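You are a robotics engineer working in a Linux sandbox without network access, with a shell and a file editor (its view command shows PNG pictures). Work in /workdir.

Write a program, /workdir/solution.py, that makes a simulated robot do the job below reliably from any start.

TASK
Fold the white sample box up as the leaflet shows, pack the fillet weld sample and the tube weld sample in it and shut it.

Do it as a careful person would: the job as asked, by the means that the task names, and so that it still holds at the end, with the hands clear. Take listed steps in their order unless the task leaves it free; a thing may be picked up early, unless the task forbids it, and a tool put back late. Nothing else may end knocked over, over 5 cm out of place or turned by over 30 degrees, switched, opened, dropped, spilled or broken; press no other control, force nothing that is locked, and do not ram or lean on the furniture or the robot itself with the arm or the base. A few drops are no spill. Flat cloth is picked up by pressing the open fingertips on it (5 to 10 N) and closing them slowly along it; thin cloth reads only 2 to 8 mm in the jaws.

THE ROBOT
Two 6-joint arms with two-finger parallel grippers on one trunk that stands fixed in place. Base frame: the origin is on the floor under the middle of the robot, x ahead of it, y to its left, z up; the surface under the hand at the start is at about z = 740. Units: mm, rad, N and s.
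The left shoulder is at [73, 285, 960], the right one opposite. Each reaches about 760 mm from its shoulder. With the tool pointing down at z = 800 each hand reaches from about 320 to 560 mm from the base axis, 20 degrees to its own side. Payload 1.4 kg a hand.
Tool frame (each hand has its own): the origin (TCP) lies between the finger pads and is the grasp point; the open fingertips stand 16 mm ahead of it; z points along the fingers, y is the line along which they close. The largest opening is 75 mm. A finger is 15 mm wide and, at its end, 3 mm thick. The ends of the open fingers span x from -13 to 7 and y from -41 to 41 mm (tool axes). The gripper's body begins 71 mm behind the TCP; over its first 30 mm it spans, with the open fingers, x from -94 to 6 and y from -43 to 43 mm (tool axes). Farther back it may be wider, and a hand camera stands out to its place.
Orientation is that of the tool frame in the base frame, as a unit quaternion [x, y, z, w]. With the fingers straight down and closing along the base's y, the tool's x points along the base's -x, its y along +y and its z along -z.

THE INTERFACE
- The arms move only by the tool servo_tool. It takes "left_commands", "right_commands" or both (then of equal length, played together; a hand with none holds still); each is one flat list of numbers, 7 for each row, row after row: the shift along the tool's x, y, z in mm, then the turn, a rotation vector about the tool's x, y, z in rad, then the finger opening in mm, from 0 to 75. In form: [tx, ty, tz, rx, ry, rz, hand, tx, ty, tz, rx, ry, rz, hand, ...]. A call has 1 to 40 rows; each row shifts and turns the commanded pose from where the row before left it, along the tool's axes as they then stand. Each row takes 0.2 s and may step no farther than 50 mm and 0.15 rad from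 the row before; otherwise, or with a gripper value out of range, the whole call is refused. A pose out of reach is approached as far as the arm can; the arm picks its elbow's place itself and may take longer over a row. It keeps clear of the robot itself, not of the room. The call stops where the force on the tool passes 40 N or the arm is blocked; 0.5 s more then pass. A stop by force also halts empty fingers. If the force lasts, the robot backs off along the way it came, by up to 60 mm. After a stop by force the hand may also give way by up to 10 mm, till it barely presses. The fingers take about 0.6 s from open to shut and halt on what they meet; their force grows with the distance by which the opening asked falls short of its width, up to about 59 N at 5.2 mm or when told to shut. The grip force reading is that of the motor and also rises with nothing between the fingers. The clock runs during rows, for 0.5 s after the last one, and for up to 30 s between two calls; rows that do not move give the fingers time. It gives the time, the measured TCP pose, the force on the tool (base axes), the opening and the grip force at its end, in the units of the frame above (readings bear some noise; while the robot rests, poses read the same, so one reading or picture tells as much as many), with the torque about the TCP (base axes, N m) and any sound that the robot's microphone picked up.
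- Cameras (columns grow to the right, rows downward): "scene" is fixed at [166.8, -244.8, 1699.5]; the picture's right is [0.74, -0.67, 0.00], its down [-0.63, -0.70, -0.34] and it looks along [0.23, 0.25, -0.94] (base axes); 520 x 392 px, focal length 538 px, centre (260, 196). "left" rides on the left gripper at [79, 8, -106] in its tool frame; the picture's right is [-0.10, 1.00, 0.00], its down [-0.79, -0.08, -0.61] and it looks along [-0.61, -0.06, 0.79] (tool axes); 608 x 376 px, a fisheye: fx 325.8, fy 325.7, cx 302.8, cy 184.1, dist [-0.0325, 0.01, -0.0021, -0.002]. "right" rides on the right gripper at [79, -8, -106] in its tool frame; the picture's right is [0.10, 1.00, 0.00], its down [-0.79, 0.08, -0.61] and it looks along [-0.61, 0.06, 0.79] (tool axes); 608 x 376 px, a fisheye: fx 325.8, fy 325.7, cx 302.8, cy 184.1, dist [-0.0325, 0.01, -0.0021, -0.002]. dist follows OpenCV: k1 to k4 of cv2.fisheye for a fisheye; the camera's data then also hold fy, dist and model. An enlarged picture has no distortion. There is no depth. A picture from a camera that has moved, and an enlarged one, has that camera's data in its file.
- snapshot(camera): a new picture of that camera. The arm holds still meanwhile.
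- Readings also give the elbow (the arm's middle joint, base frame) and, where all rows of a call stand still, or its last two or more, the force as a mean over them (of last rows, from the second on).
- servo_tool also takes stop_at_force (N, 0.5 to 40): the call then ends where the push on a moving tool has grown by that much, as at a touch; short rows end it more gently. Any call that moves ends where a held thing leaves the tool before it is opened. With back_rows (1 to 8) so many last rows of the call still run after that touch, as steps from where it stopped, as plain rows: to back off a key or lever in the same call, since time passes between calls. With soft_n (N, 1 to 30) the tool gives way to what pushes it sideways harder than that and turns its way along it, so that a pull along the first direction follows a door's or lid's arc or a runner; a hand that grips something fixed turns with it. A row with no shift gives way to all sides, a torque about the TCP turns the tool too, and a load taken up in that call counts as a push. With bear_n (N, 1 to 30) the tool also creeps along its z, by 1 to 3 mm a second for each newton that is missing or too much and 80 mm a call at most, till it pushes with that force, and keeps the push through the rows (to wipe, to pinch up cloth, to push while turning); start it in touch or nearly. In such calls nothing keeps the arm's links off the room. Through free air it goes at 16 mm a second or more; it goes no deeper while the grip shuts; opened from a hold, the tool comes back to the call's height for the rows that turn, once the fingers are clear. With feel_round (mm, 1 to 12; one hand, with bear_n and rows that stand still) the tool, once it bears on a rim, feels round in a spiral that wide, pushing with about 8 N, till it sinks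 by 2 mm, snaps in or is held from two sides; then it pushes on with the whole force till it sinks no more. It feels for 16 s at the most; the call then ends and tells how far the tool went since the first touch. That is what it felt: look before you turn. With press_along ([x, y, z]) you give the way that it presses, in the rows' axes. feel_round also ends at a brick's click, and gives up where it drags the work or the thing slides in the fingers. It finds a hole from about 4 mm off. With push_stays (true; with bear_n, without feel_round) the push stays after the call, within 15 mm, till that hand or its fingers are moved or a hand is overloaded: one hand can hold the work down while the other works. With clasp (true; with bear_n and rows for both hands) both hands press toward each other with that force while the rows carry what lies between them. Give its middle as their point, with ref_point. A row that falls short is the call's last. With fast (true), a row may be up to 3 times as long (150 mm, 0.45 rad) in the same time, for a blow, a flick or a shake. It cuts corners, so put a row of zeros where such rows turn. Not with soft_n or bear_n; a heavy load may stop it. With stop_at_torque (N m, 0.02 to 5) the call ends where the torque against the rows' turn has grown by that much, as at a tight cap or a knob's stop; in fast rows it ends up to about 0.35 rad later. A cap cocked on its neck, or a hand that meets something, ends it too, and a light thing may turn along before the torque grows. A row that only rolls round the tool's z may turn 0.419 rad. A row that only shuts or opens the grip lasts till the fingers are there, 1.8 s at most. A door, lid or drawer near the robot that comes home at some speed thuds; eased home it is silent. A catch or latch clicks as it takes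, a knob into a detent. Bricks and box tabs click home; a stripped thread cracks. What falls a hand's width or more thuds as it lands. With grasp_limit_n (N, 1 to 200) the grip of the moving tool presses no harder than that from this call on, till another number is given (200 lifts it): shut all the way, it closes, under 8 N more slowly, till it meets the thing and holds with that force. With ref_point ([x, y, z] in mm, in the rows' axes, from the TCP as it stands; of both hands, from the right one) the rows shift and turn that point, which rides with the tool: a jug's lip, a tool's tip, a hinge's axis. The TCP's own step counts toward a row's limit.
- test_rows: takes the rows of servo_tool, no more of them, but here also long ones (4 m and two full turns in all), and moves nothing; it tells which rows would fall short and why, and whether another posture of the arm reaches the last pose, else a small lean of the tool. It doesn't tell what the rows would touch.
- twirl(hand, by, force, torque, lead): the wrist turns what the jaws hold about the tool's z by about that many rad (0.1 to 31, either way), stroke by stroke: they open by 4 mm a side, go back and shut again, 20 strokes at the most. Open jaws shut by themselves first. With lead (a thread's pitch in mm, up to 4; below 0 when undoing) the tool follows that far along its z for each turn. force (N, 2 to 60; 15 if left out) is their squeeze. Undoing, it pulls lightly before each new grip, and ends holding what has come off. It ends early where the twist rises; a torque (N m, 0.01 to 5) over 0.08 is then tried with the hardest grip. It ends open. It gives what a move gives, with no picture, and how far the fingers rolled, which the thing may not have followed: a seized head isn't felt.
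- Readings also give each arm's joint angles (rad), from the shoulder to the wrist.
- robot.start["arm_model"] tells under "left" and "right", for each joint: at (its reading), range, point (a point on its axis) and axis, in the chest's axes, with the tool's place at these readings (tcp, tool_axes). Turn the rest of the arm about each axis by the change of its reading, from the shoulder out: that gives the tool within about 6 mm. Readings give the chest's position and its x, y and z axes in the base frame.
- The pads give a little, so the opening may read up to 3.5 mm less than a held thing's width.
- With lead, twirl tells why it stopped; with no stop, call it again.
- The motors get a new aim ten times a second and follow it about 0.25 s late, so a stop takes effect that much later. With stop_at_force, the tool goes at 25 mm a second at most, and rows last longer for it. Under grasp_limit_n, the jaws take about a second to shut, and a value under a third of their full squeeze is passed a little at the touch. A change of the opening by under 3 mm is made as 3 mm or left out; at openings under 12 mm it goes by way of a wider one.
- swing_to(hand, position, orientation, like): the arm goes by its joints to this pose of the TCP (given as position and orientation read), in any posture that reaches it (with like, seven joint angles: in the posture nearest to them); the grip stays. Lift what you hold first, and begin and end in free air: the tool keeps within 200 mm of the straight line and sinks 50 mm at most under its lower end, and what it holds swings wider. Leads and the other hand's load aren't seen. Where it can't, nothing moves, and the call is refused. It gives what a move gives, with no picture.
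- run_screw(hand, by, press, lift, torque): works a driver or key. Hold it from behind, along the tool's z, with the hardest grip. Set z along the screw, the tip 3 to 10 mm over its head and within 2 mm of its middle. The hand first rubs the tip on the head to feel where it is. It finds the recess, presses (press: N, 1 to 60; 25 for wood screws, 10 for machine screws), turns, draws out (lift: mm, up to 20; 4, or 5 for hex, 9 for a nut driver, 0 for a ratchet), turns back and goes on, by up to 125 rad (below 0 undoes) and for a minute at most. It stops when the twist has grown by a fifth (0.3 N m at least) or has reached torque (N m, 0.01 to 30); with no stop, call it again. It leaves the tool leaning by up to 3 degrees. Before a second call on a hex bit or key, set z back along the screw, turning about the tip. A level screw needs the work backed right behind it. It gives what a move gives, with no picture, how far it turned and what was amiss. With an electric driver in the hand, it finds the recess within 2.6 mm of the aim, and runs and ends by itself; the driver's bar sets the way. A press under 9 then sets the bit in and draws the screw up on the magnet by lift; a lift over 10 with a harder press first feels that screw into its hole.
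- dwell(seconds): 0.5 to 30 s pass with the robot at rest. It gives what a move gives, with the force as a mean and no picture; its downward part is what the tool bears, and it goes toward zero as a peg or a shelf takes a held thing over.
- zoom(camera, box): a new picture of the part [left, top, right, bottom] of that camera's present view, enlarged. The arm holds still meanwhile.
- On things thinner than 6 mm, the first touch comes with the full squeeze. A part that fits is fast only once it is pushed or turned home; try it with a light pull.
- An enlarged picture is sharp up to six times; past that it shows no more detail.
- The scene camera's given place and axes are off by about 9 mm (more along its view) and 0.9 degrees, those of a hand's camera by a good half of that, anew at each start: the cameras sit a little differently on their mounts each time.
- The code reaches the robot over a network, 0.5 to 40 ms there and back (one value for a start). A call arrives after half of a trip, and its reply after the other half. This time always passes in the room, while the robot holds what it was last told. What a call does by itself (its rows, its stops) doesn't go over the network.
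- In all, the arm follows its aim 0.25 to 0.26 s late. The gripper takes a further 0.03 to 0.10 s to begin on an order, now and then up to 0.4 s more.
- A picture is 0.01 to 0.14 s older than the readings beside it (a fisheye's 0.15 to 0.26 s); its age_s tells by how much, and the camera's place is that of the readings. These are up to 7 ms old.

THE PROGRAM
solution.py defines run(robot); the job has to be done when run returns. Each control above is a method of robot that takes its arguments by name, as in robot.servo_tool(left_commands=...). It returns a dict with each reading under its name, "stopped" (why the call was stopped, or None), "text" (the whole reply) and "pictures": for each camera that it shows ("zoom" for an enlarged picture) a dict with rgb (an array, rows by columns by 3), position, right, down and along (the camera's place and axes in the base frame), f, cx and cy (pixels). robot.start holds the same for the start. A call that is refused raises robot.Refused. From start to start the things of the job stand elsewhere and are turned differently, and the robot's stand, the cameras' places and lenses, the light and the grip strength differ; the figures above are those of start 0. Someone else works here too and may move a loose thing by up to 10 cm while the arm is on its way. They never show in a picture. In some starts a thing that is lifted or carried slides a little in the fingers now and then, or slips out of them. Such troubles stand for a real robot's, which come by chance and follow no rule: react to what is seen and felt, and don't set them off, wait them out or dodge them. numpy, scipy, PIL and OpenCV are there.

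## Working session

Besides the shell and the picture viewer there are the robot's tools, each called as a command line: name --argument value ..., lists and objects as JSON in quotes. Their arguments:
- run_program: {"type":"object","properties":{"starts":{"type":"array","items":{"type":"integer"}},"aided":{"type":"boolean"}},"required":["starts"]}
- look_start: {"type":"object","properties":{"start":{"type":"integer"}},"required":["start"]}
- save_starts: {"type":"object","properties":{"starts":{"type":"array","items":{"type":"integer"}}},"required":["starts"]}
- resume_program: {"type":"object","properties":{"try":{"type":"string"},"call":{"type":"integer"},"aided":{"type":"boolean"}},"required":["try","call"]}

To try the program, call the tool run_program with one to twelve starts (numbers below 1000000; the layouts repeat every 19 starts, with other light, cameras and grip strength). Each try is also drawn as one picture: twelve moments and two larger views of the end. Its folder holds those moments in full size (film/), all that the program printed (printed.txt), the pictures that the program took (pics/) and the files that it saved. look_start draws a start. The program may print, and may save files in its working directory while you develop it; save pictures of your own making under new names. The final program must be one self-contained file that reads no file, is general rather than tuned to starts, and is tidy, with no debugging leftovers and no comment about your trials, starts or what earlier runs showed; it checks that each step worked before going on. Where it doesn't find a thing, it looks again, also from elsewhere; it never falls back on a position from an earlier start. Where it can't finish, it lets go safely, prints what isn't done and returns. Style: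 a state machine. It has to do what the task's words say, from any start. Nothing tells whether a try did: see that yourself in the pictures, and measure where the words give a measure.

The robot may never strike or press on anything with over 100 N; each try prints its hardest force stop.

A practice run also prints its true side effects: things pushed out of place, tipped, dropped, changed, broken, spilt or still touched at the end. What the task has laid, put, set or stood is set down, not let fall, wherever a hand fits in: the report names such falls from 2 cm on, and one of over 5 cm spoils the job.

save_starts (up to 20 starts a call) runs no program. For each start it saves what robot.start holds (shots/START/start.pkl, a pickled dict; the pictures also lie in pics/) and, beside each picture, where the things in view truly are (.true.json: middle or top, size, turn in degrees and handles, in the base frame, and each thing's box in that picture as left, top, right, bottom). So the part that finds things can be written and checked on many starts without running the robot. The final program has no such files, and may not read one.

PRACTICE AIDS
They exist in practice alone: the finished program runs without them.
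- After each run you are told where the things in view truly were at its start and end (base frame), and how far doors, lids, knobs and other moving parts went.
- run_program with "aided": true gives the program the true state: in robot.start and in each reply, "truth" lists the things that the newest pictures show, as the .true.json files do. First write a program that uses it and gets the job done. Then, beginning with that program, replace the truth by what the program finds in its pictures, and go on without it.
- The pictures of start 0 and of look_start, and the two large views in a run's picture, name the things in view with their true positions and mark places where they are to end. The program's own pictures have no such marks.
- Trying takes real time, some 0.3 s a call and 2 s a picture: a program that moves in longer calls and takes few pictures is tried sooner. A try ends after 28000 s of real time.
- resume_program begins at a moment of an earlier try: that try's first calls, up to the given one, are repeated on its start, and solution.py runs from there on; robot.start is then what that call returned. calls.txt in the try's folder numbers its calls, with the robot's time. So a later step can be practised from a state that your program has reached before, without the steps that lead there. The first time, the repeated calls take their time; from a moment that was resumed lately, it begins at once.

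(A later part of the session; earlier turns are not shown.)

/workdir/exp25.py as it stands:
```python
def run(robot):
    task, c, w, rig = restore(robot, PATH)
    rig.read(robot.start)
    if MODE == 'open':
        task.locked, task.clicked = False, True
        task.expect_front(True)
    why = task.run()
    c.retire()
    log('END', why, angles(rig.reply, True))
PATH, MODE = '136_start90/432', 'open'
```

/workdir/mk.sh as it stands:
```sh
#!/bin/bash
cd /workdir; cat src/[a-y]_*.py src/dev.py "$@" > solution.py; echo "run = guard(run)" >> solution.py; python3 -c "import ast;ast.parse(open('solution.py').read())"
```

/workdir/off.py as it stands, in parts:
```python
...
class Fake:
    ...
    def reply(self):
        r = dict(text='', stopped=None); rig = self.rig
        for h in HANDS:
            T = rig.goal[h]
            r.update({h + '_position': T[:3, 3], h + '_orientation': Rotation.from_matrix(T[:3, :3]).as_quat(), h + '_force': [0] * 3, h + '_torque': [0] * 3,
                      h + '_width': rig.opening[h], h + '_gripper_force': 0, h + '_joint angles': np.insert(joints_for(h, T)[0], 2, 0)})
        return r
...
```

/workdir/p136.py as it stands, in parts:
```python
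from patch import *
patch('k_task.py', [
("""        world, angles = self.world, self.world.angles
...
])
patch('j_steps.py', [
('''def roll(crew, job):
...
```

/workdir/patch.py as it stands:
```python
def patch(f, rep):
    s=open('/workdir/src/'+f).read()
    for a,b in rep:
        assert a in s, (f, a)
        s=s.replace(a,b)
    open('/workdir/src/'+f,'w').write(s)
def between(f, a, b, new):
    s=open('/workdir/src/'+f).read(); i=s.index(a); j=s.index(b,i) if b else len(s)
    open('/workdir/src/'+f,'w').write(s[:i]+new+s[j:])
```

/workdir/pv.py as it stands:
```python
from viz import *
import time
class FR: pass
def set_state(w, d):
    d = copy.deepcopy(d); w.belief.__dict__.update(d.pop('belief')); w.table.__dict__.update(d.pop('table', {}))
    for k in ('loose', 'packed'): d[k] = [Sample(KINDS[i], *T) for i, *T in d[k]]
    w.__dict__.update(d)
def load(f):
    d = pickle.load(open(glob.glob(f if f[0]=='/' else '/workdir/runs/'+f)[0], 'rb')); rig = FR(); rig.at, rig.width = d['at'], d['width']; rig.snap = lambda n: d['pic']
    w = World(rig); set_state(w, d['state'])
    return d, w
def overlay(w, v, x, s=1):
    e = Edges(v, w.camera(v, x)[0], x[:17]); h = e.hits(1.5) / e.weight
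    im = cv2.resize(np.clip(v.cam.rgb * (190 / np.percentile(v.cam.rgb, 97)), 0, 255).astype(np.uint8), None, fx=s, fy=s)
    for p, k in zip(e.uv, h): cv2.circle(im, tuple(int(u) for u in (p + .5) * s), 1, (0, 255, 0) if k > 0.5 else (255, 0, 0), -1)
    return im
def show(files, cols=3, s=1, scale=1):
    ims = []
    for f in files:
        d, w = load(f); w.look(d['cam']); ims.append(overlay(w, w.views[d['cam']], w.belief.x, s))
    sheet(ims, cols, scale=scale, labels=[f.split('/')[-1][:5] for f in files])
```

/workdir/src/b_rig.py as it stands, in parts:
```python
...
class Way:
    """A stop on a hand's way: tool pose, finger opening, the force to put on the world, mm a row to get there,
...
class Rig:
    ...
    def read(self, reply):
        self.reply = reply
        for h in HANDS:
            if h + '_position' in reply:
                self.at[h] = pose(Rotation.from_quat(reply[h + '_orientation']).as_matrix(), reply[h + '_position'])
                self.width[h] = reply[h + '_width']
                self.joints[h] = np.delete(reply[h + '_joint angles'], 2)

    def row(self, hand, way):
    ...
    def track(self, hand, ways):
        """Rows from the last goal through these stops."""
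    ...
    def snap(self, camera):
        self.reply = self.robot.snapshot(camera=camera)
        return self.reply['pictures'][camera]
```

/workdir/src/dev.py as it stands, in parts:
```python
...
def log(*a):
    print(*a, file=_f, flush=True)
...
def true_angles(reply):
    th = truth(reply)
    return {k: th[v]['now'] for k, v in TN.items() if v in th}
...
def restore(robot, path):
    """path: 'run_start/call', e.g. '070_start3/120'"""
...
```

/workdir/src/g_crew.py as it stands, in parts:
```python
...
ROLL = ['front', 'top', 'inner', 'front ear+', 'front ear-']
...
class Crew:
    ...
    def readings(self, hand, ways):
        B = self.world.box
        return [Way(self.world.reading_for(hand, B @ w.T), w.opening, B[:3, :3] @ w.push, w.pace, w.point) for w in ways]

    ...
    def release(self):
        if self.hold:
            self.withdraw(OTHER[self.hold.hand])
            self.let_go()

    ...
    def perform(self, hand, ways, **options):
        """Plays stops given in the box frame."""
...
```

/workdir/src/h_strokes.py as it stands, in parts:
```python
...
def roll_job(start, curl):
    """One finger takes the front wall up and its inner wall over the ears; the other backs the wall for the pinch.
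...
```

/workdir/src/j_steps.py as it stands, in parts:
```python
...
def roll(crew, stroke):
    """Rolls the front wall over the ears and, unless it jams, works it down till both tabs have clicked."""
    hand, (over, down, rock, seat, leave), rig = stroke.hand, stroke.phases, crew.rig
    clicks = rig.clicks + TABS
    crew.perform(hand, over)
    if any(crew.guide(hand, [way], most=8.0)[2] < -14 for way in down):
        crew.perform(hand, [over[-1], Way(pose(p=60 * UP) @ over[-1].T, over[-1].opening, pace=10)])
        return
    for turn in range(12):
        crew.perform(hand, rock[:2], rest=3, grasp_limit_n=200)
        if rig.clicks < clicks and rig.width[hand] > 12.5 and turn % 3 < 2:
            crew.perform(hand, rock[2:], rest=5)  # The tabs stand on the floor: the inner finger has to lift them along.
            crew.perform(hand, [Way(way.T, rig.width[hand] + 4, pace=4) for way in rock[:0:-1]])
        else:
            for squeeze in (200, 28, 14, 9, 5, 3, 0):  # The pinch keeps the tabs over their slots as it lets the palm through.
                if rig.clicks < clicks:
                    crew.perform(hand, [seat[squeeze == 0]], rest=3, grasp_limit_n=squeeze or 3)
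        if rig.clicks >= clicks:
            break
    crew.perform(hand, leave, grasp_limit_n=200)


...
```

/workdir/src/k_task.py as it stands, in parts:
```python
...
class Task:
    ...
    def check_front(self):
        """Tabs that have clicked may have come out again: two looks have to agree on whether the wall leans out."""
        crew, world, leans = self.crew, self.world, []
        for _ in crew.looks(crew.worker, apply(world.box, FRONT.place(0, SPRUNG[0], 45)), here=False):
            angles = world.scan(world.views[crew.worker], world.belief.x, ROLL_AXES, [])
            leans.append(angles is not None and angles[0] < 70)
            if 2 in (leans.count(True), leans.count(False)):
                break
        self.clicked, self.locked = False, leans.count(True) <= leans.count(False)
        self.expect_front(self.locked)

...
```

resume_program --try "136_start90" --call 432 --aided true

```text
start 90: the program ran to its end; ended at 1418 s after 329 calls; force stops 0; side effects: none; picture: runs/140_start90/film.png
truly, at the start (base frame, mm): white sample box middle [320.0, 123.0, 741.0], turned 47.0 degrees; fillet weld sample middle [470.0, -144.0, 749.0], turned 115.0 degrees; white sample box inside top [319.0, 124.0, 743.0], turned 47.0 degrees; tube weld sample middle [522.0, -62.0, 751.0], turned 93.0 degrees; white sample box back wall middle [239.0, 198.0, 741.0], turned to -0.0 degrees (shut 90.0, open 0.0); white sample box right side middle [392.0, 200.0, 741.0], turned to -0.0 degrees (shut 90.0, open 0.0); white sample box right back ear middle [313.0, 273.0, 741.0], turned to 0.0 degrees (shut 90.0, open 0.0); white sample box left side middle [249.0, 45.0, 741.0], turned to -0.0 degrees (shut 90.0, open 0.0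); white sample box left back ear middle [170.0, 119.0, 741.0], turned to 0.0 degrees (shut 90.0, open 0.0); white sample box front wall middle [402.0, 48.0, 741.0], turned to -0.0 degrees (shut 90.0, open 0.0); white sample box lid middle [162.0, 270.0, 741.0], turned to 0.0 degrees (shut 90.0, open 0.0); white sample box right front ear middle [471.0, 127.0, 741.0], turned to -0.0 degrees (shut 90.0, open 0.0); white sample box wall top middle [425.0, 26.0, 741.0], turned to -0.0 degrees (shut 90.0, open 0.0); white sample box left front ear middle [328.0, -28.0, 741.0], turned to -0.0 degrees (shut 90.0, open 0.0); white sample box right lid wing middle [223.0, 342.0, 741.0], turned to 0.0 degrees (shut 90.0, open 0.0); white sample box left lid wing middle [95.0, 203.0, 741.0], turned to 0.0 degrees (shut 90.0, open 0.0)
truly, at the end (base frame, mm): leaflet middle [454.0, 464.0, 873.0], turned -56.0 degrees; white sample box left front ear middle [446.0, -212.0, 771.0], turned to 87.3 degrees (shut 90.0, open 0.0); white sample box left side middle [392.0, -147.0, 771.0], turned to 89.7 degrees (shut 90.0, open 0.0); white sample box left lid wing middle [395.0, -141.0, 776.0], turned to 89.8 degrees (shut 90.0, open 0.0); white sample box inner wall middle [497.0, -215.0, 797.0], turned to 65.5 degrees (shut 90.0, open 0.0); white sample box wall top middle [506.0, -240.0, 783.0], turned to 52.5 degrees (shut 90.0, open 0.0); white sample box front wall middle [499.0, -220.0, 761.0], turned to 40.9 degrees (shut 90.0, open 0.0); white sample box lid middle [463.0, -115.0, 798.0], turned to 92.9 degrees (shut 90.0, open 0.0); white sample box right front ear middle [535.0, -182.0, 770.0], turned to 87.3 degrees (shut 90.0, open 0.0); white sample box back wall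 middle [438.0, -43.0, 771.0], turned to 87.9 degrees (shut 90.0, open 0.0); white sample box right side middle [537.0, -97.0, 771.0], turned to 90.7 degrees (shut 90.0, open 0.0); small ball finial middle [-3.0, 591.0, 760.0], turned -45.0 degrees; large ball finial middle [-52.0, 542.0, 766.0], turned -45.0 degrees
truly, parts that move: white sample box back wall turns from 90 (shut) to 0 (open) degrees: -0 at the start, -0.2 to 90.5 on the way, 87.9 at the end; white sample box right side turns from 90 (shut) to 0 (open) degrees: -0 at the start, -0 to 91.1 on the way, 90.7 at the end; white sample box right back ear turns from 90 (shut) to 0 (open) degrees: 0 at the start, 0 to 93.7 on the way, 89.6 at the end; white sample box left side turns from 90 (shut) to 0 (open) degrees: -0 at the start, -0 to 91 on the way, 89.7 at the end; white sample box left back ear turns from 90 (shut) to 0 (open) degrees: 0 at the start, 0 to 93.4 on the way, 89.5 at the end; white sample box front wall turns from 90 (shut) to 0 (open) degrees: -0 at the start, -0 to 90.5 on the way, 40.9 at the end; white sample box lid turns from 90 (shut) to 0 (open) degrees: 0 at the start, 0 to 93 on the way, 92.9 at the end; white sample box right front ear turns from 90 (shut) to 0 (open) degrees: -0 at the start, -0 to 94.2 on the way, 87.3 at the end
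```

```bash
cd /workdir && head -24 runs/140_start90/log.txt | cut -c1-260; grep -n 'FAIL\|STATE' runs/140_start90/log.txt | head -30
```

```text
STATE 432 t0 cpu0 check_front
  look 435 l 0.93/82 err [-8  0  1] T+17 I-15 
   front 435 True [88.  0.]
  look 438 l 0.97/77 err [-8  0  1] T+17 I-15 
   front 438 True [88. 88.]
  = S+=91 S-=89 be+=94 be-=93 F=90 T=69 I=109 box=314,88,741,66,0 | est S+=90 S-=90 be+=94 be-=94 fe+=90 fe-=90 F=90 T=86 I=94
STATE 438 t823 cpu5 pack
  look 444 r FAIL err [-8  0  1] F+38 T+36 I+28 
  look   spot  fil/fil [-6  2] 0 tub/tub [-5  2] 0 | loose 2
  look 455 r 0.78/99 err [-8  0  1] F+38 T+36 I+28 
  look 459 r 0.75/97 err [-8  0  1] F+38 T+34 I+28 
  look   spot  fil/fil [-5 -1] 0 fil/tub [-86  18] -26 | loose 1
STATE 459 t864 cpu9 pack
  look 462 r FAIL err [-8  0  1] F+38 T+34 I+28 
  look   spot  tub/tub [-5  4] 0 | loose 1
  look 473 r 0.81/136 err [-8  1  1] F+39 T+34 I+28 
  look 477 r 0.79/129 err [-8  0  1] F+39 T+34 I+28 
  look   spot  fil/fil [-6  1] 0 tub/tub [-5 -1] 2 fil/tub [165 -52] 88 | loose 0
STATE 477 t891 cpu11 fold wing+
 SHUNT [ 450. -140.   30.]
  look 480 r 0.77/216 err [-7  1  0] F+38 T+34 I+28 
  look 485 r 0.78/218 err [-5  3  0] F+39 T+34 I+28 
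  -> fe+=90 fe-=88 F=51 T=52 I=66 box=455,-138,741,31,0
  look 488 r 0.99/164 err [-6  4  0] F+39 I+28 
1:STATE 432 t0 cpu0 check_front
7:STATE 438 t823 cpu5 pack
8:  look 444 r FAIL err [-8  0  1] F+38 T+36 I+28 
13:STATE 459 t864 cpu9 pack
14:  look 462 r FAIL err [-8  0  1] F+38 T+34 I+28 
19:STATE 477 t891 cpu11 fold wing+
33:STATE 516 t957 cpu21 fold wing-
47:STATE 557 t1037 cpu39 fold wing-
57:STATE 587 t1090 cpu55 fold wing-
75:STATE 637 t1203 cpu97 fold flap
85:STATE 672 t1254 cpu99 raise_lid
103:STATE 712 t1328 cpu107 shut_lid
107:  look 747 s FAIL err [-8  4  0] be-+5 fe++3 fe-+3 F+49 T+34 I+29 fl+7 B? L? 
111:STATE 751 t1405 cpu112 check_lid
```

```bash
cd /workdir && cat > exp26.py <<'EOF'
def run(robot):
    task, c, w, rig = restore(robot, '136_start90/432')
    rig.read(robot.start); rig.robot.n = 429
    job = roll_job(28, 0)
    s = min((s for s in job.strokes if s.hand == 'left'), key=lambda s: np.abs(s.ways[2].T[:3, 2] - [-.37, -.1, -.92]).sum() + np.abs(s.ways[2].T[:3, 0] - [-.92, .1, .37]).sum())
    over, down, rock, seat, leave = s.phases
    h = 'left'
    for way in (down[-1:], rock[:2]):
        for r in rig.track(h, c.readings(h, way)) + rig.track(h, c.readings(h, way))[-1:] * 4: rig.row(h, r)
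    def show(tag):
        log(tag, rig.robot.n, 'w %.1f' % rig.width[h], np.round(rig.reply['left_force']), np.round(rig.reply['right_force']), {k: v for k, v in true_angles(rig.reply).items() if k in ROLL[:3]})
    show('start')
    for squeeze in (200, 28, 14, 9, 5, 3):
        try: c.perform(h, [seat[0]], rest=3, grasp_limit_n=squeeze)
        except Trouble as t: log(t)
        show(squeeze)
    c.perform(h, leave, grasp_limit_n=200); show('left')
    c.release(); rig.snap('right'); show('released')
    rig.read(rig.robot.dwell(seconds=20)); rig.snap('right'); show('later')
EOF
./mk.sh exp26.py
```

```text
(no output)
```

resume_program --try "136_start90" --call 429 --aided true

```text
start 90: the program ran to its end; ended at 827 s after 11 calls; force stops 0; side effects: none; picture: runs/141_start90/film.png
truly, at the start (base frame, mm): white sample box middle [320.0, 123.0, 741.0], turned 47.0 degrees; fillet weld sample middle [470.0, -144.0, 749.0], turned 115.0 degrees; white sample box inside top [319.0, 124.0, 743.0], turned 47.0 degrees; tube weld sample middle [522.0, -62.0, 751.0], turned 93.0 degrees; white sample box back wall middle [239.0, 198.0, 741.0], turned to -0.0 degrees (shut 90.0, open 0.0); white sample box right side middle [392.0, 200.0, 741.0], turned to -0.0 degrees (shut 90.0, open 0.0); white sample box right back ear middle [313.0, 273.0, 741.0], turned to 0.0 degrees (shut 90.0, open 0.0); white sample box left side middle [249.0, 45.0, 741.0], turned to -0.0 degrees (shut 90.0, open 0.0); white sample box left back ear middle [170.0, 119.0, 741.0], turned to 0.0 degrees (shut 90.0, open 0.0); white sample box front wall middle [402.0, 48.0, 741.0], turned to -0.0 degrees (shut 90.0, open 0.0); white sample box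 lid middle [162.0, 270.0, 741.0], turned to 0.0 degrees (shut 90.0, open 0.0); white sample box right front ear middle [471.0, 127.0, 741.0], turned to -0.0 degrees (shut 90.0, open 0.0); white sample box wall top middle [425.0, 26.0, 741.0], turned to -0.0 degrees (shut 90.0, open 0.0); white sample box left front ear middle [328.0, -28.0, 741.0], turned to -0.0 degrees (shut 90.0, open 0.0); white sample box right lid wing middle [223.0, 342.0, 741.0], turned to 0.0 degrees (shut 90.0, open 0.0); white sample box left lid wing middle [95.0, 203.0, 741.0], turned to 0.0 degrees (shut 90.0, open 0.0)
truly, at the end (base frame, mm): white sample box middle [313.0, 88.0, 742.0], turned 66.0 degrees; fillet weld sample middle [470.0, -144.0, 749.0], turned 115.0 degrees; white sample box inside top [312.0, 89.0, 743.0], turned 66.0 degrees; tube weld sample middle [522.0, -62.0, 751.0], turned 93.0 degrees; white sample box left back ear middle [224.0, 75.0, 771.0], turned to 93.4 degrees (shut 90.0, open 0.0); white sample box right back ear middle [262.0, 161.0, 770.0], turned to 93.7 degrees (shut 90.0, open 0.0); white sample box left side middle [282.0, 18.0, 771.0], turned to 89.0 degrees (shut 90.0, open 0.0); white sample box back wall middle [212.0, 133.0, 742.0], turned to 0.0 degrees (shut 90.0, open 0.0); white sample box right side middle [344.0, 158.0, 771.0], turned to 91.1 degrees (shut 90.0, open 0.0); white sample box wall top middle [385.0, 56.0, 800.0], turned to 79.2 degrees (shut 90.0, open 0.0); white sample box inner wall middle [382.0, 58.0, 772.0], turned to 100.0 degrees (shut 90.0, open 0.0); white sample box front wall middle [388.0, 55.0, 771.0], turned to 89.6 degrees (shut 90.0, open 0.0); white sample box left front ear middle [366.0, 13.0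, 771.0], turned to 89.6 degrees (shut 90.0, open 0.0); white sample box lid middle [115.0, 175.0, 742.0], turned to -0.0 degrees (shut 90.0, open 0.0); white sample box left lid wing middle [74.0, 90.0, 742.0], turned to -0.0 degrees (shut 90.0, open 0.0); white sample box right lid wing middle [150.0, 263.0, 742.0], turned to 0.0 degrees (shut 90.0, open 0.0)
truly, parts that move: white sample box back wall turns from 90 (shut) to 0 (open) degrees: -0 at the start, -0 to 0.4 on the way, 0 at the end; white sample box right side turns from 90 (shut) to 0 (open) degrees: -0 at the start, -0 to 91.1 on the way, 91.1 at the end; white sample box right back ear turns from 90 (shut) to 0 (open) degrees: 0 at the start, 0 to 93.7 on the way, 93.7 at the end; white sample box left side turns from 90 (shut) to 0 (open) degrees: -0 at the start, -0 to 89 on the way, 89 at the end; white sample box left back ear turns from 90 (shut) to 0 (open) degrees: 0 at the start, 0 to 93.4 on the way, 93.4 at the end; white sample box front wall turns from 90 (shut) to 0 (open) degrees: -0 at the start, -0 to 90.5 on the way, 89.6 at the end; white sample box lid turns from 90 (shut) to 0 (open) degrees: 0 at the start, 0 to 0 on the way, -0 at the end; white sample box right front ear turns from 90 (shut) to 0 (open) degrees: -0 at the start, -0 to -0 on the way, -0 at the end
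```

```bash
cd /workdir && cut -c1-220 runs/141_start90/log.txt
```

```text
start 429 w 12.8 [ 4. -2.  5.] [ 0. -0. 26.] {'front': 90.5, 'top': 77.4, 'inner': 102.9}
200 430 w 11.2 [ 8.  2. 21.] [-0. -0. 25.] {'front': 90.5, 'top': 74.4, 'inner': 105.8}
28 431 w 11.3 [ 6.  2. 21.] [-0.  1. 24.] {'front': 90.4, 'top': 74.4, 'inner': 105.8}
14 432 w 11.9 [ 5.  2. 22.] [-0.  1. 25.] {'front': 90.4, 'top': 75.3, 'inner': 104.9}
9 433 w 11.9 [ 2.  2. 21.] [ 0. -1. 25.] {'front': 90.4, 'top': 75.4, 'inner': 104.8}
5 434 w 12.2 [ 4.  2. 22.] [ 0. -1. 25.] {'front': 90.4, 'top': 79.4, 'inner': 101.0}
3 435 w 12.2 [ 2.  3. 21.] [-1. -1. 25.] {'front': 90.4, 'top': 79.4, 'inner': 100.9}
left 436 w 66.4 [ 0.  0. -2.] [-1.  0. 24.] {'front': 89.6, 'top': 79.2, 'inner': 100.0}
Traceback (most recent call last):
  File "solution.py", line 3012, in run
    try: f(robot)
         ~^^^^^^^
  File "solution.py", line 3108, in run
    c.release(); rig.snap('right'); show('released')
                                    ~~~~^^^^^^^^^^^^
  File "solution.py", line 3101, in show
    log(tag, rig.robot.n, 'w %.1f' % rig.width[h], np.round(rig.reply['left_force']), np.round(rig.reply['right_force']), {k: v for k, v in true_angles(rig.reply).items() if k in ROLL[:3]})
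                                                            ~~~~~~~~~^^^^^^^^^^^^^^
KeyError: 'left_force'
```

```bash
cd /workdir && python3 - <<'EOF'
s = open('exp26.py').read()
s = s.replace("np.round(rig.reply['left_force']), np.round(rig.reply['right_force'])", "np.round(rig.reply.get('left_force', 0)), np.round(rig.reply.get('right_force', 0))")
s = s.replace("(200, 28, 14, 9, 5, 3)", "(200, 28, 14, 9, 5, 3, 0)").replace("c.perform(h, [seat[0]], rest=3, grasp_limit_n=squeeze)", "c.perform(h, [seat[squeeze == 0]], rest=3, grasp_limit_n=squeeze or 3)")
open('exp26.py', 'w').write(s)
EOF
./mk.sh exp26.py
```

```text
(no output)
```

resume_program --try "136_start90" --call 429 --aided true

```text
start 90: the program ran to its end; ended at 849 s after 14 calls; force stops 0; side effects: none; picture: runs/142_start90/film.png
truly, at the start (base frame, mm): white sample box middle [320.0, 123.0, 741.0], turned 47.0 degrees; fillet weld sample middle [470.0, -144.0, 749.0], turned 115.0 degrees; white sample box inside top [319.0, 124.0, 743.0], turned 47.0 degrees; tube weld sample middle [522.0, -62.0, 751.0], turned 93.0 degrees; white sample box back wall middle [239.0, 198.0, 741.0], turned to -0.0 degrees (shut 90.0, open 0.0); white sample box right side middle [392.0, 200.0, 741.0], turned to -0.0 degrees (shut 90.0, open 0.0); white sample box right back ear middle [313.0, 273.0, 741.0], turned to 0.0 degrees (shut 90.0, open 0.0); white sample box left side middle [249.0, 45.0, 741.0], turned to -0.0 degrees (shut 90.0, open 0.0); white sample box left back ear middle [170.0, 119.0, 741.0], turned to 0.0 degrees (shut 90.0, open 0.0); white sample box front wall middle [402.0, 48.0, 741.0], turned to -0.0 degrees (shut 90.0, open 0.0); white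 sample box lid middle [162.0, 270.0, 741.0], turned to 0.0 degrees (shut 90.0, open 0.0); white sample box right front ear middle [471.0, 127.0, 741.0], turned to -0.0 degrees (shut 90.0, open 0.0); white sample box wall top middle [425.0, 26.0, 741.0], turned to -0.0 degrees (shut 90.0, open 0.0); white sample box left front ear middle [328.0, -28.0, 741.0], turned to -0.0 degrees (shut 90.0, open 0.0); white sample box right lid wing middle [223.0, 342.0, 741.0], turned to 0.0 degrees (shut 90.0, open 0.0); white sample box left lid wing middle [95.0, 203.0, 741.0], turned to 0.0 degrees (shut 90.0, open 0.0)
truly, at the end (base frame, mm): white sample box middle [313.0, 88.0, 742.0], turned 66.0 degrees; fillet weld sample middle [470.0, -144.0, 749.0], turned 115.0 degrees; white sample box inside top [312.0, 89.0, 743.0], turned 66.0 degrees; tube weld sample middle [522.0, -62.0, 751.0], turned 93.0 degrees; white sample box left back ear middle [224.0, 75.0, 771.0], turned to 93.4 degrees (shut 90.0, open 0.0); white sample box right back ear middle [262.0, 161.0, 770.0], turned to 93.7 degrees (shut 90.0, open 0.0); white sample box left side middle [282.0, 18.0, 771.0], turned to 89.0 degrees (shut 90.0, open 0.0); white sample box back wall middle [212.0, 133.0, 742.0], turned to 0.0 degrees (shut 90.0, open 0.0); white sample box right side middle [344.0, 158.0, 771.0], turned to 91.1 degrees (shut 90.0, open 0.0); white sample box wall top middle [385.0, 56.0, 800.0], turned to 82.2 degrees (shut 90.0, open 0.0); white sample box inner wall middle [382.0, 58.0, 772.0], turned to 97.0 degrees (shut 90.0, open 0.0); white sample box front wall middle [388.0, 55.0, 771.0], turned to 89.6 degrees (shut 90.0, open 0.0); white sample box left front ear middle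 [366.0, 13.0, 771.0], turned to 89.6 degrees (shut 90.0, open 0.0); white sample box lid middle [116.0, 175.0, 742.0], turned to -0.0 degrees (shut 90.0, open 0.0); white sample box left lid wing middle [74.0, 90.0, 742.0], turned to -0.0 degrees (shut 90.0, open 0.0); white sample box right lid wing middle [150.0, 263.0, 742.0], turned to 0.0 degrees (shut 90.0, open 0.0)
truly, parts that move: white sample box back wall turns from 90 (shut) to 0 (open) degrees: -0 at the start, -0 to 0.4 on the way, 0 at the end; white sample box right side turns from 90 (shut) to 0 (open) degrees: -0 at the start, -0 to 91.1 on the way, 91.1 at the end; white sample box right back ear turns from 90 (shut) to 0 (open) degrees: 0 at the start, 0 to 93.7 on the way, 93.7 at the end; white sample box left side turns from 90 (shut) to 0 (open) degrees: -0 at the start, -0 to 89 on the way, 89 at the end; white sample box left back ear turns from 90 (shut) to 0 (open) degrees: 0 at the start, 0 to 93.4 on the way, 93.4 at the end; white sample box front wall turns from 90 (shut) to 0 (open) degrees: -0 at the start, -0 to 90.5 on the way, 89.6 at the end; white sample box lid turns from 90 (shut) to 0 (open) degrees: 0 at the start, 0 to 0 on the way, -0 at the end; white sample box right front ear turns from 90 (shut) to 0 (open) degrees: -0 at the start, -0 to -0 on the way, -0 at the end
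```

```bash
cd /workdir && cut -c1-220 runs/142_start90/log.txt; python3 - <<'EOF'
import glob, re, pickle
for f in sorted(glob.glob('/workdir/runs/1[23][156]_start*/log.txt')):
    t = open(f).read(); run = f.split('/')[3]
    m = list(re.finditer(r'heard: click', t))
    if not m: continue
    out = []
    for n in re.findall(r'(?m)^  look (\d+) [lr]', t[m[-1].start():]):
        d = pickle.load(open(glob.glob('/workdir/runs/%s/d%03d*' % (run, int(n)))[0], 'rb'))
        if 'wall top' in d['truth']: out.append(d['truth']['wall top']['now'])
    if out: print(run, out[0], min(out), out[-1], end=' | ')
EOF
```

```text
start 429 w 12.8 [ 4. -2.  5.] [ 0. -0. 26.] {'front': 90.5, 'top': 77.4, 'inner': 102.9}
200 430 w 11.2 [ 9.  2. 20.] [-0. -0. 25.] {'front': 90.5, 'top': 74.4, 'inner': 105.8}
28 431 w 11.3 [ 6.  2. 22.] [-0.  1. 24.] {'front': 90.4, 'top': 74.4, 'inner': 105.8}
14 432 w 11.7 [ 4.  2. 22.] [ 0. -0. 24.] {'front': 90.4, 'top': 75.2, 'inner': 105.0}
9 433 w 11.9 [ 6.  2. 22.] [-0. -1. 25.] {'front': 90.4, 'top': 75.4, 'inner': 104.8}
5 434 w 12.1 [ 4.  2. 21.] [ 0. -1. 25.] {'front': 90.4, 'top': 78.0, 'inner': 102.3}
3 435 w 12.1 [ 3.  2. 21.] [ 0. -0. 24.] {'front': 90.4, 'top': 78.0, 'inner': 102.2}
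0 436 w 14.2 [ 2. -1. 22.] [-1.  1. 23.] {'front': 90.4, 'top': 82.3, 'inner': 96.9}
left 437 w 66.2 [ 0. -1. -3.] [-1. -0. 23.] {'front': 89.6, 'top': 82.2, 'inner': 97.0}
released 441 w 66.2 0 0 {'front': 89.6, 'top': 82.2, 'inner': 97.0}
later 443 w 66.2 0 0 {'front': 89.6, 'top': 82.2, 'inner': 97.0}
121_start54 89.5 87.4 87.4 | 121_start55 82.5 82.5 82.6 | 121_start56 82.7 82.7 82.7 | 121_start57 82.7 82.7 82.8 | 121_start58 85.2 85.0 85.0 | 121_start59 85.0 84.8 84.8 | 121_start60 83.6 83.0 83.1 | 121_start61 84.1 84.1 84.1 | 126_start71 84.3 84.1 84.3 | 135_start72 83.4 83.4 83.8 | 135_start73 84.8 84.1 84.1 | 135_start74 82.4 82.4 82.5 | 135_start75 83.8 83.8 83.8 | 135_start76 87.1 86.5 86.5 | 135_start77 85.1 84.7 84.7 | 135_start78 81.9 81.7 81.8 | 135_start79 81.9 81.9 82.3 | 135_start80 84.3 84.3 85.1 | 135_start81 82.9 82.9 82.9 | 136_start82 84.3 84.3 84.3 | 136_start83 87.0 86.3 86.3 | 136_start84 81.7 81.7 81.7 | 136_start85 82.8 82.8 83.1 | 136_start86 84.5 83.0 83.0 | 136_start87 82.2 81.9 81.9 | 136_start88 83.2 83.2 83.2 | 136_start89 82.8 82.6 82.6 | 136_start90 50.5 50.4 52.1 | 136_start91 82.4 82.2 82.2 | 
```

```bash
cd /workdir && python3 - <<'EOF'
from patch import *
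between('j_steps.py', '    for turn in range(12):', '    crew.perform(hand, leave, grasp_limit_n=200)', '''    for turn in range(12):
        crew.perform(hand, rock[:2], rest=3, grasp_limit_n=200)
        if rig.clicks < clicks and rig.width[hand] > 12.5 and turn % 3 < 2:
            crew.perform(hand, rock[2:], rest=5)  # The tabs stand on the floor: the inner finger has to lift them along.
            crew.perform(hand, [Way(way.T, rig.width[hand] + 4, pace=4) for way in rock[:0:-1]])
            continue
        for squeeze in (200, 28, 14, 9, 5, 3, 0):  # The pinch keeps the tabs over their slots as it lets the palm through.
            with contextlib.suppress(Trouble):  # With the joints' friction the palm's push may reach the force limit.
                crew.perform(hand, [seat[squeeze == 0]], rest=3, grasp_limit_n=squeeze or 3)
        if rig.clicks >= clicks:
            break
''')
patch('j_steps.py', [('"""Rolls the front wall over the ears and, unless it jams, works it down till both tabs have clicked."""', '"""Rolls the front wall over the ears and, unless it jams, works it down till both tabs have clicked and are pressed home."""')])
patch('k_task.py', [("""        crew, world, leans = self.crew, self.world, []
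""", """        crew, world, leans = self.crew, self.world, []
        crew.release()
""")])
EOF
grep -n '.\{131,\}' src/[a-y]_*.py | grep -v dev.py
python3 - <<'EOF'
s = open('/workdir/exp25.py').read()
s = s.replace("'136_start90/432', 'open'", "'140_start90/438', 'open'")
open('/workdir/exp25.py', 'w').write(s)
EOF
./mk.sh exp25.py
```

```text
(no output)
```

resume_program --try "140_start90" --call 438 --aided true

```text
start 90: the program ran to its end; ended at 1455 s after 350 calls; force stops 0; side effects: none; picture: runs/143_start90/film.png
truly, at the start (base frame, mm): white sample box middle [320.0, 123.0, 741.0], turned 47.0 degrees; fillet weld sample middle [470.0, -144.0, 749.0], turned 115.0 degrees; white sample box inside top [319.0, 124.0, 743.0], turned 47.0 degrees; tube weld sample middle [522.0, -62.0, 751.0], turned 93.0 degrees; white sample box back wall middle [239.0, 198.0, 741.0], turned to -0.0 degrees (shut 90.0, open 0.0); white sample box right side middle [392.0, 200.0, 741.0], turned to -0.0 degrees (shut 90.0, open 0.0); white sample box right back ear middle [313.0, 273.0, 741.0], turned to 0.0 degrees (shut 90.0, open 0.0); white sample box left side middle [249.0, 45.0, 741.0], turned to -0.0 degrees (shut 90.0, open 0.0); white sample box left back ear middle [170.0, 119.0, 741.0], turned to 0.0 degrees (shut 90.0, open 0.0); white sample box front wall middle [402.0, 48.0, 741.0], turned to -0.0 degrees (shut 90.0, open 0.0); white sample box lid middle [162.0, 270.0, 741.0], turned to 0.0 degrees (shut 90.0, open 0.0); white sample box right front ear middle [471.0, 127.0, 741.0], turned to -0.0 degrees (shut 90.0, open 0.0); white sample box wall top middle [425.0, 26.0, 741.0], turned to -0.0 degrees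 (shut 90.0, open 0.0); white sample box left front ear middle [328.0, -28.0, 741.0], turned to -0.0 degrees (shut 90.0, open 0.0); white sample box right lid wing middle [223.0, 342.0, 741.0], turned to 0.0 degrees (shut 90.0, open 0.0); white sample box left lid wing middle [95.0, 203.0, 741.0], turned to 0.0 degrees (shut 90.0, open 0.0)
truly, at the end (base frame, mm): leaflet middle [454.0, 464.0, 873.0], turned -56.0 degrees; white sample box left front ear middle [414.0, -195.0, 771.0], turned to 86.5 degrees (shut 90.0, open 0.0); white sample box inner wall middle [464.0, -201.0, 796.0], turned to 66.0 degrees (shut 90.0, open 0.0); white sample box wall top middle [471.0, -227.0, 783.0], turned to 53.2 degrees (shut 90.0, open 0.0); white sample box left side middle [366.0, -124.0, 771.0], turned to 89.7 degrees (shut 90.0, open 0.0); white sample box front wall middle [465.0, -206.0, 761.0], turned to 40.9 degrees (shut 90.0, open 0.0); white sample box left lid wing middle [369.0, -118.0, 773.0], turned to 89.1 degrees (shut 90.0, open 0.0); white sample box lid flap middle [458.0, -176.0, 768.0], turned to 78.7 degrees (shut 90.0, open 0.0); white sample box lid middle [439.0, -99.0, 796.0], turned to 94.6 degrees (shut 90.0, open 0.0); white sample box right front ear middle [506.0, -172.0, 771.0], turned to 86.5 degrees (shut 90.0, open 0.0); white sample box right side middle [515.0, -87.0, 771.0], turned to 90.0 degrees (shut 90.0, open 0.0); white sample box back wall middle [421.0, -25.0, 771.0], turned to 88.0 degrees (shut 90.0, open 0.0); small ball finial middle [-3.0, 591.0, 760.0], turned -45.0 degrees; large ball finial middle [-52.0, 542.0, 766.0], turned -45.0 degrees
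truly, parts that move: white sample box back wall turns from 90 (shut) to 0 (open) degrees: -0 at the start, -0 to 90.5 on the way, 88 at the end; white sample box right side turns from 90 (shut) to 0 (open) degrees: -0 at the start, -0 to 91.1 on the way, 90 at the end; white sample box right back ear turns from 90 (shut) to 0 (open) degrees: 0 at the start, 0 to 93.7 on the way, 89.5 at the end; white sample box left side turns from 90 (shut) to 0 (open) degrees: -0 at the start, -0 to 90.6 on the way, 89.7 at the end; white sample box left back ear turns from 90 (shut) to 0 (open) degrees: 0 at the start, 0 to 93.4 on the way, 89.5 at the end; white sample box front wall turns from 90 (shut) to 0 (open) degrees: -0 at the start, -0 to 90.5 on the way, 40.9 at the end; white sample box lid turns from 90 (shut) to 0 (open) degrees: 0 at the start, 0 to 94.6 on the way, 94.6 at the end; white sample box right front ear turns from 90 (shut) to 0 (open) degrees: -0 at the start, -0 to 94.6 on the way, 86.5 at the end
```

```bash
cd /workdir && sed -n '1,/STATE.*pack/p' runs/143_start90/log.txt | cut -c1-200;  grep -v '  look\|   \. \|   & ' runs/143_start90/log.txt | sed -n '/STATE.*pack/,$p' | cut -c1-180
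```

```text
STATE 438 t0 cpu0 check_front
  look 444 l FAIL err [-8  0  1] F+38 T+36 I+28 
   front 444 False [52.8 52.8]
  look 447 l 0.63/182 err [-7 -1  1] F+38 T+36 I+28 
   front 447 True None
  look 450 l 0.60/133 err [ 19 -12   1] F+38 T+36 I+28 
   front 450 True [88.  48.4]
  = S+=91 S-=89 be+=94 be-=93 fe+=90 fe-=88 F=52 T=50 I=66 box=314,88,742,66,0 | est S+=90 S-=90 be+=94 be-=94 fe+=90 fe-=90 F=90 T=86 I=94
STATE 450 t850 cpu8 pack
STATE 450 t850 cpu8 pack
STATE 479 t890 cpu13 pack
STATE 500 t928 cpu16 fold wing+
 SHUNT [ 450. -140.   30.]
  -> S-=88 box=456,-136,741,31,0
 job 517 l z[ -2   0 -10] x[ 2 10  0] hold [-40 250] z[ 0  5 -8] 
   touch 2.8 off [7 0 1]
   crept [-1 -1  2]
   under: [ 0  0 -2] w+=10 box=456,-136,742,31,0 | rise 5 [-1 -2  2] w+=88 
   top [ 1 -2  0]  w+=172
  = w+=90 | est w+=90
STATE 538 t997 cpu26 fold wing-
 SHUNT [ 500. -175.   15.]
  -> S-=89 F=51 box=495,-166,741,16,0
 job 560 r z[  2   0 -10] x[ -2 -10   0] hold [ 40 280] z[ 0 -5 -8] 
   touch 3.1 off [-10   0   1]
   crept [0 3 2]
   !! call 571 servo_tool stopped in row 3 (right hand): the arm was blocked (hand on something outside); the commanded pose is now the measured one :: stopped in row 3 (right hand
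 TROUBLE 571 the right hand was stopped at its work: stopped in row 3 (right hand): the arm was blocked (hand on something outside); the commanded pose is now the measured one
  =  | est 
STATE 579 t1077 cpu43 fold wing-
 job 588 r z[  2   0 -10] x[ -2 -10   0] hold [ 40 280] z[ 0 -5 -8] 
   touch 3.5 off [-10   0   1]
   crept [0 2 2]
   !! call 600 servo_tool stopped in row 3 (right hand): the arm was blocked (hand on something outside); the commanded pose is now the measured one :: stopped in row 3 (right hand
 TROUBLE 600 the right hand was stopped at its work: stopped in row 3 (right hand): the arm was blocked (hand on something outside); the commanded pose is now the measured one
  = box=495,-166,741,17,0 | est 
STATE 608 t1128 cpu58 fold wing-
 SHUNT [ 519.5 -185.8   25.3]
  -> box=527,-181,741,25,0
 SHUNT [ 552.4 -177.9   33.8]
  -> box=559,-176,741,34,0
 job 637 r z[  2   0 -10] x[ 2 10  0] hold [ 15 280] z[-5 -3 -8] 
   touch 3.4 off [-9 -1  1]
   crept [ 0 -1  2]
   under: [ 0  0 -2] w-=8 box=559,-176,742,34,0 | rise 6 [1 3 5] w-=91 
   top [3 0 0]  w-=172 box=559,-176,741,34,0
  = w-=90 box=559,-176,742,34,0 | est w-=90
STATE 660 t1237 cpu95 fold flap
 job 674 l z[  0  -2 -10] x[-10  -2   0] hold [  0 180] z[  3   2 -10] 
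   touch 4.2 off [ 2 10  1]
   crept [5 1 3]
   under: [1 0 0] fl=13 | rise 5 [ 0 -3  2] fl=91 
   top [  3 -12  -2]  fl=144
  = fl=74 | est fl=74
STATE 698 t1290 cpu97 raise_lid
 SHUNT [ 493.3 -132.5   26.4]
  -> box=507,-135,741,25,0
 job 718 l z[ 1 -6 -8] x[-10  -1  -1] hold [-25 -78] z[ 3  5 -8] 
   touch 2.1 off [ 0 11  1]
   crept [2 1 2]
   under: [ 1  0 -1] S-=91 fe+=92 fe-=93 F=48 T=55 L=3 | rise 0 [ 1  0 -1]  
   top [-5  0 -8]  fe+=93 fe-=95 L=30
  = L=10 | est B=3 L=14
STATE 730 t1350 cpu103 shut_lid
 SHUNT [ 425. -105.   15.]
  -> S-=88 fe-=93 B=6 box=442,-109,741,14,0
 job 750 l z[ 5 -6 -6] x[-9 -3 -3] hold [  0 -78] z[ 3  5 -8] 
  = S+=90 S-=90 be+=90 be-=90 fe+=86 fe-=86 B=88 L=95 w-=89 fl=79 box=441,-106,741,14,0 | est B=95 L=85 w+=88 w-=88 fl=88
STATE 778 t1443 cpu110 check_lid
END None S+=90 S-=90 fe+=86 fe-=86 F=41 T=53 I=66 B=88 L=95 w-=89 fl=79
```

```bash
cd /workdir && cat > t71.py <<'EOF'
from pv import *
show(['143_start90/d444*', '143_start90/d447*', '143_start90/d450*'], 3)
EOF
python3 t71.py; cat src/d_fit.py
```

```text
# ---- Seeing the box: the edges of the model are matched with those in a picture.

NAMES = list(PANELS)
CREASES = NAMES[1:]
SLOTS = [[(s * 24.0, -77.0), (s * 24.0, -72.4), (s * 60.8, -72.4), (s * 60.8, -77.0)] for s in (1, -1)]
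TABS = [(-59.0, -26.0), (26.0, 59.0)]
PLATFORM = np.array([[-100.0, -450.0, 823.0], [164.0, 450.0, 865.0]])
WOOD_TONE = -0.56
CUBE = np.array(list(itertools.product((-1.0, 1.0), repeat=3)))


def anticlockwise(points):
    p = np.array(points, float)
    area = np.sum(p[:, 0] * np.roll(p[:, 1], -1) - p[:, 1] * np.roll(p[:, 0], -1))
    return p if area > 0 else p[::-1]


def half_planes(outline):
    side = np.roll(outline, -1, 0) - outline
    normal = np.column_stack([-side[:, 1], side[:, 0]]) / np.linalg.norm(side, axis=1)[:, None]
    return normal.T, np.sum(outline * normal, 1)


OUTLINES = [anticlockwise(PANELS[n][3]) for n in NAMES]
BOUNDS = [half_planes(outline) for outline in OUTLINES]


def depth_inside(bounds, xy):
    """How far points lie inside a convex outline (below zero: outside)."""
    return (xy @ bounds[0] - bounds[1]).min(-1)


def edge_samples(spacing=3.5):
    """Points along the panels' outlines and the slots: panel, place, outward normal, whether the card is cut there, and loop."""
    loops = list(enumerate(OUTLINES)) + [(0, anticlockwise(s)[::-1]) for s in SLOTS]
    samples = []
    for number, (k, loop) in enumerate(loops):
        for a, b in zip(loop, np.roll(loop, -1, 0)):
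            length = np.linalg.norm(b - a)
            count = max(1, int(length / spacing))
            out = np.array([b[1] - a[1], a[0] - b[0]]) / length
            for p in a + np.outer((np.arange(count) + 0.5) / count, b - a):
                cut = not any(depth_inside(bounds, p + 0.6 * out) > 0 for j, bounds in enumerate(BOUNDS) if j != k)
                tab = NAMES[k] == 'inner' and out[1] < -0.9 and any(lo < p[0] < hi for lo, hi in TABS)
                samples.append((k, p + 2.5 * tab * out, out, cut, number))
    return map(np.array, zip(*samples))


EDGE_PANEL, EDGE_PLACE, EDGE_NORMAL, EDGE_CUT, EDGE_LOOP = edge_samples()


def moved_by(crease, name):
    while name is not None and name != crease:
        name = PANELS[name][0]
    return name == crease


MOVED = np.array([[moved_by(c, n) for n in NAMES] for c in CREASES])


def hidden_by_panels(eye, points, own, poses):
    hidden = np.zeros(len(points), bool)
    for k, T in enumerate(poses):
        e, p = (eye - T[:3, 3]) @ T[:3, :3], (points - T[:3, 3]) @ T[:3, :3]
        crossing = (e[2] * p[:, 2] < 0) & (np.abs(p[:, 2]) > 0.3) & (own != k)
        if crossing.any():
            s = e[2] / (e[2] - p[crossing, 2])
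            hidden[crossing] |= depth_inside(BOUNDS[k], e[:2] + s[:, None] * (p[crossing, :2] - e[:2])) > -1.5
    return hidden


def gripper_hulls(opening):
    """Convex pieces that cover the fingers and the body, in the tool frame."""
    pieces = []
    for s in (1, -1):
        rings = [(16, -13, 7, 3.5), (-8, -24, 7, 9), (-62, -75, 7, 33)]
        corners = [[(x, s * (opening / 2 + y), z) for x in (lo, hi) for y in (0, thick)] for z, lo, hi, thick in rings]
        pieces += [corners[0] + corners[1], corners[1] + corners[2]]
    reach = max(45, opening / 2 + 36)
    pieces.append([(x, y, z) for x in (-94, 7) for y in (-reach, reach) for z in (-64, -100)])
    return [np.array(p, float) for p in pieces]


def arm_hulls(hand, tool, opening):
    """Convex pieces that cover a whole arm, in the base frame."""
    lens = np.array([85.0, 8.0 * SIDE[hand], -112.0])
    pieces = gripper_hulls(opening) + [CUBE * (40, 40, 50) + (-CRANK, 0, -140), CUBE * 18 + lens,
                                       np.vstack([CUBE * 7 + lens, CUBE * 7 + (-10, 0, -125)])]
    points = joint_axes(hand, tool)[0]
    links = [np.vstack([points[i] + CUBE * r, points[i + 1] + CUBE * r]) for i, r in ((0, 50), (1, 42), (2, 38), (3, 45))]
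    return [apply(tool, p) for p in pieces] + links


def trunk_hulls():
    """The platform, in short pieces that stay convex in a fisheye."""
    half = (PLATFORM[1] - PLATFORM[0]) / [2, 12, 2]
    return [CUBE * half + PLATFORM.mean(0) + (0, half[1] * k, 0) for k in range(-5, 6, 2)]


def hull_mask(cam, hulls, margin=0):
    """Pixels covered by convex pieces given in the camera's frame."""
    mask = np.zeros(cam.size[::-1], np.uint8)
    for P in hulls:
        i, j = np.triu_indices(len(P), 1)
        dense = np.concatenate([P[i] + s * (P[j] - P[i]) for s in (0, 0.25, 0.5, 0.75, 1)])
        dense = dense[dense[:, 2] > 5]
        if len(dense) > 2:
            uv = np.clip(cam.pixels(dense), -4000, 4000)
            cv2.fillConvexPoly(mask, cv2.convexHull(np.round(uv).astype(np.int32)), 1)
    return cv2.dilate(mask, np.ones((2 * margin + 1,) * 2, np.uint8)) > 0


def sample(image, uv):
    uv = np.asarray(uv, np.float32)
    flat = uv.reshape(-1, 2)
    grid = np.concatenate([flat, np.zeros((256 - len(flat) % 256, 2), np.float32)]).reshape(-1, 256, 2)
    out = cv2.remap(image, grid[..., 0], grid[..., 1], cv2.INTER_LINEAR, borderMode=cv2.BORDER_REPLICATE)
    return out.reshape(-1, *image.shape[2:])[:len(flat)].reshape(uv.shape[:-1] + image.shape[2:])


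class View:
    """A picture made ready for fitting; read is the tool's pose by the readings, for a hand's camera.

    Pale is how much bluer than the table's wood a pixel is: card is, in shadow too, and its cut edges are not."""

    def __init__(self, name, cam, read=None):
        self.name, self.cam, self.read = name, cam, read
        red, green, blue = np.log(cv2.GaussianBlur(cam.rgb.astype(np.float32), (0, 0), 1.0) + 6).transpose(2, 0, 1)
        brownish = np.abs(green - red - 0.38 * (blue - red)) < 0.08
        woody = brownish & (red > math.log(45)) & (np.abs(blue - red - WOOD_TONE) < 0.2)
        tone, bright = WOOD_TONE, math.log(120)
        if woody.sum() > 500:
            tone, bright = np.median((blue - red)[woody]), np.median(red[woody])
        self.pale, self.light = blue - red - np.float32(tone), red - np.float32(bright)
        self.wood = brownish & (np.abs(self.pale + 0.05) < 0.2)
        self.usable = None


def box_pose(x):
    return pose(rot([0, 0, x[2]]), [x[0], x[1], TABLE])


class Edges:
    """The box's edges that should show in a view from C: those before the table, and cut faces before other card."""

    def __init__(self, view, C, state):
        self.view, self.eye, self.box = view, C[:3, 3], box_pose(state)
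        self.poses = self.box @ np.array(list(panel_poses(dict(zip(CREASES, state[3:]))).values()))
        face = np.sign(dot(self.eye - self.poses[:, :3, 3], self.poses[:, :3, 2]))[EDGE_PANEL]
        M = self.poses[EDGE_PANEL]
        P = dot(M[:, :3, :3], np.column_stack([EDGE_PLACE, CARD / 2 * face])[:, None]) + M[:, :3, 3]
        Q = (P - self.eye) @ C[:3, :3]
        uv = view.cam.pixels(Q)
        self.card = np.zeros_like(view.usable)
        for k in range(len(NAMES)):
            if Q[EDGE_LOOP == k, 2].max() > 10:
                cv2.fillPoly(self.card, [np.clip(uv[EDGE_LOOP == k] * 4, -16000, 16000).astype(np.int32)], 1.0, shift=2)
        index = np.flatnonzero((Q[:, 2] > 10) & (sample(view.usable, uv) > 0.99) & (EDGE_CUT | (face < 0)))
        Q, uv, M = Q[index], uv[index], M[index]
        D = np.stack([view.cam.pixels(Q + 0.1 * C[k, :3]) - uv for k in range(3)], -1) / 0.1
        out = dot(M[:, :3, :2], EDGE_NORMAL[index, None])
        along = dot(D, cross(M[:, :3, 2], out)[:, None])
        length = np.linalg.norm(along, axis=1)
        normal = np.column_stack([along[:, 1], -along[:, 0]]) / np.maximum(length, 1e-9)[:, None]
        normal *= np.sign(dot(normal, dot(D, out[:, None])))[:, None]
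        slope = np.einsum('ni,nij->nj', normal, D)
        cut_width = np.maximum(-CARD * face[index] * dot(slope, M[:, :3, 2]), 0) * EDGE_CUT[index]
        beyond = uv + cut_width[:, None] * normal
        backed = sample(self.card, beyond + 3 * normal) > 0.5
        weight = np.minimum(1.0, length) * np.where(backed, np.clip(cut_width / 1.5 - 0.5, 0, 1),
                                                    sample(self.card, uv - 3 * normal))
        uv[backed] = beyond[backed]
        keep = np.flatnonzero(weight > 0.1)
        keep = keep[~hidden_by_panels(self.eye, P[index[keep]], EDGE_PANEL[index[keep]], self.poses)]
        self.panel, self.points = EDGE_PANEL[index[keep]], P[index[keep]]
        self.uv, self.normal, self.slope, self.weight = uv[keep], normal[keep], slope[keep], weight[keep]
        self.sign, self.shaded = np.where(backed[keep], -1.0, 1.0), M[keep, 2, 2] * face[index[keep]] < 0.5

    def by_camera(self):
        """How the edges shift across themselves in the picture with a twist of the camera."""
        return -np.column_stack([self.slope, cross(self.points - self.eye, self.slope)])

    def by_box(self):
        """How they shift with the box's place and its creases."""
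        columns = [self.slope[:, 0], self.slope[:, 1], cross(self.points - self.box[:3, 3], self.slope)[:, 2]]
        for moved, name, T in zip(MOVED, CREASES, self.poses[1:]):
            point, axis = PANELS[name][1:3]
            lever = cross(T[:3, :2] @ axis, self.points - apply(T, [*point, 0.0]))
            columns.append(dot(lever, self.slope) * moved[self.panel] * math.pi / 180)
        return np.column_stack(columns)

    def nearest(self, reach):
        """For each edge, how far off a step of its kind is found, and how surely."""
        line = self.uv[:, None] + np.arange(-reach - 2.5, reach + 3)[:, None] * self.normal[:, None]
        pale, light, usable = (sample(image, line) for image in (self.view.pale, self.view.light, self.view.usable))
        drop = (self.sign[:, None] * (pale[:, :-3] - pale[:, 3:])
                + 0.25 * self.shaded[:, None] * np.maximum(light[:, 3:] - light[:, :-3], 0))
        drop *= usable[:, :-3] * usable[:, 3:] > 0.99
        offsets, mid = np.arange(-reach, reach + 1), drop[:, 1:-1]
        peak = (mid >= drop[:, :-2]) & (mid > drop[:, 2:])
        merit = peak * np.clip(mid / 0.1 - 0.5, 0, 1.5) * np.exp(-0.5 * (offsets / (0.7 * reach)) ** 2)
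        best, n = merit.argmax(1), np.arange(len(merit))
        a, b, c = drop[n, best], drop[n, best + 1], drop[n, best + 2]
        found = merit[n, best] > 0
        return offsets[best] + 0.5 * (a - c) / np.minimum(a - 2 * b + c, -1e-6) * found, np.clip(b / 0.08 - 0.6, 0, 1) * found

    def hits(self, within):
        shift, strength = self.nearest(math.ceil(2 * within))
        return self.weight * strength * np.exp(-0.5 * (shift / within) ** 2)


def best_places(view, C, evidence, faces, near, reach, turns, cell, band, flanks=(), blots=()):
    """For each turn, where on the table round near a thing's faces best cover the evidence, with a band free of it round them.

    Flanks under the faces and blots over them count neither way. Gives (score, x, y, turn), the best first."""
    eye, places = C[:3, 3], []

    def shadow(points, turn):
        P = apply(box_pose((*near, turn)), points)
        return (eye[:2] + (P[:, :2] - eye[:2]) * (eye[2] - TABLE) / np.maximum(eye[2] - P[:, 2:], 40) - near) / cell

    def filled(pieces, turn):
        mask = np.zeros((2 * radius + 1,) * 2, np.float32)
        for points in pieces:
            cv2.fillConvexPoly(mask, cv2.convexHull(((shadow(points, turn) + radius) * 16).astype(np.int32)), 1.0, shift=4)
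        return mask

    radius = int(min(max(np.abs(shadow(np.vstack(faces), turn)).max() for turn in turns), 420 / cell) + band / cell + 1)
    steps = np.arange(-radius - int(reach / cell), radius + int(reach / cell) + 1) * cell
    Q = apply(inv(C), np.stack([*np.meshgrid(near[0] + steps, near[1] + steps), np.full((len(steps),) * 2, TABLE)], -1))
    ground = sample((evidence * view.usable).astype(np.float32), view.cam.pixels(Q)) * (Q[..., 2] > 10)
    for turn in turns:
        shape, body = filled(faces, turn) * (1 - filled(blots, turn)), filled([*faces, *flanks, *blots], turn)
        ring = cv2.dilate(body, np.ones((2 * round(band / cell) + 1,) * 2)) - body
        template = (shape / shape.sum() - ring / ring.sum()) / 2
        scores = cv2.GaussianBlur(cv2.matchTemplate(ground, template, cv2.TM_CCORR), (0, 0), 1.5)
        _, score, _, at = cv2.minMaxLoc(scores)
        places.append((score, *(near + steps[np.array(at) + radius]), turn))
    return sorted(places, reverse=True)
```

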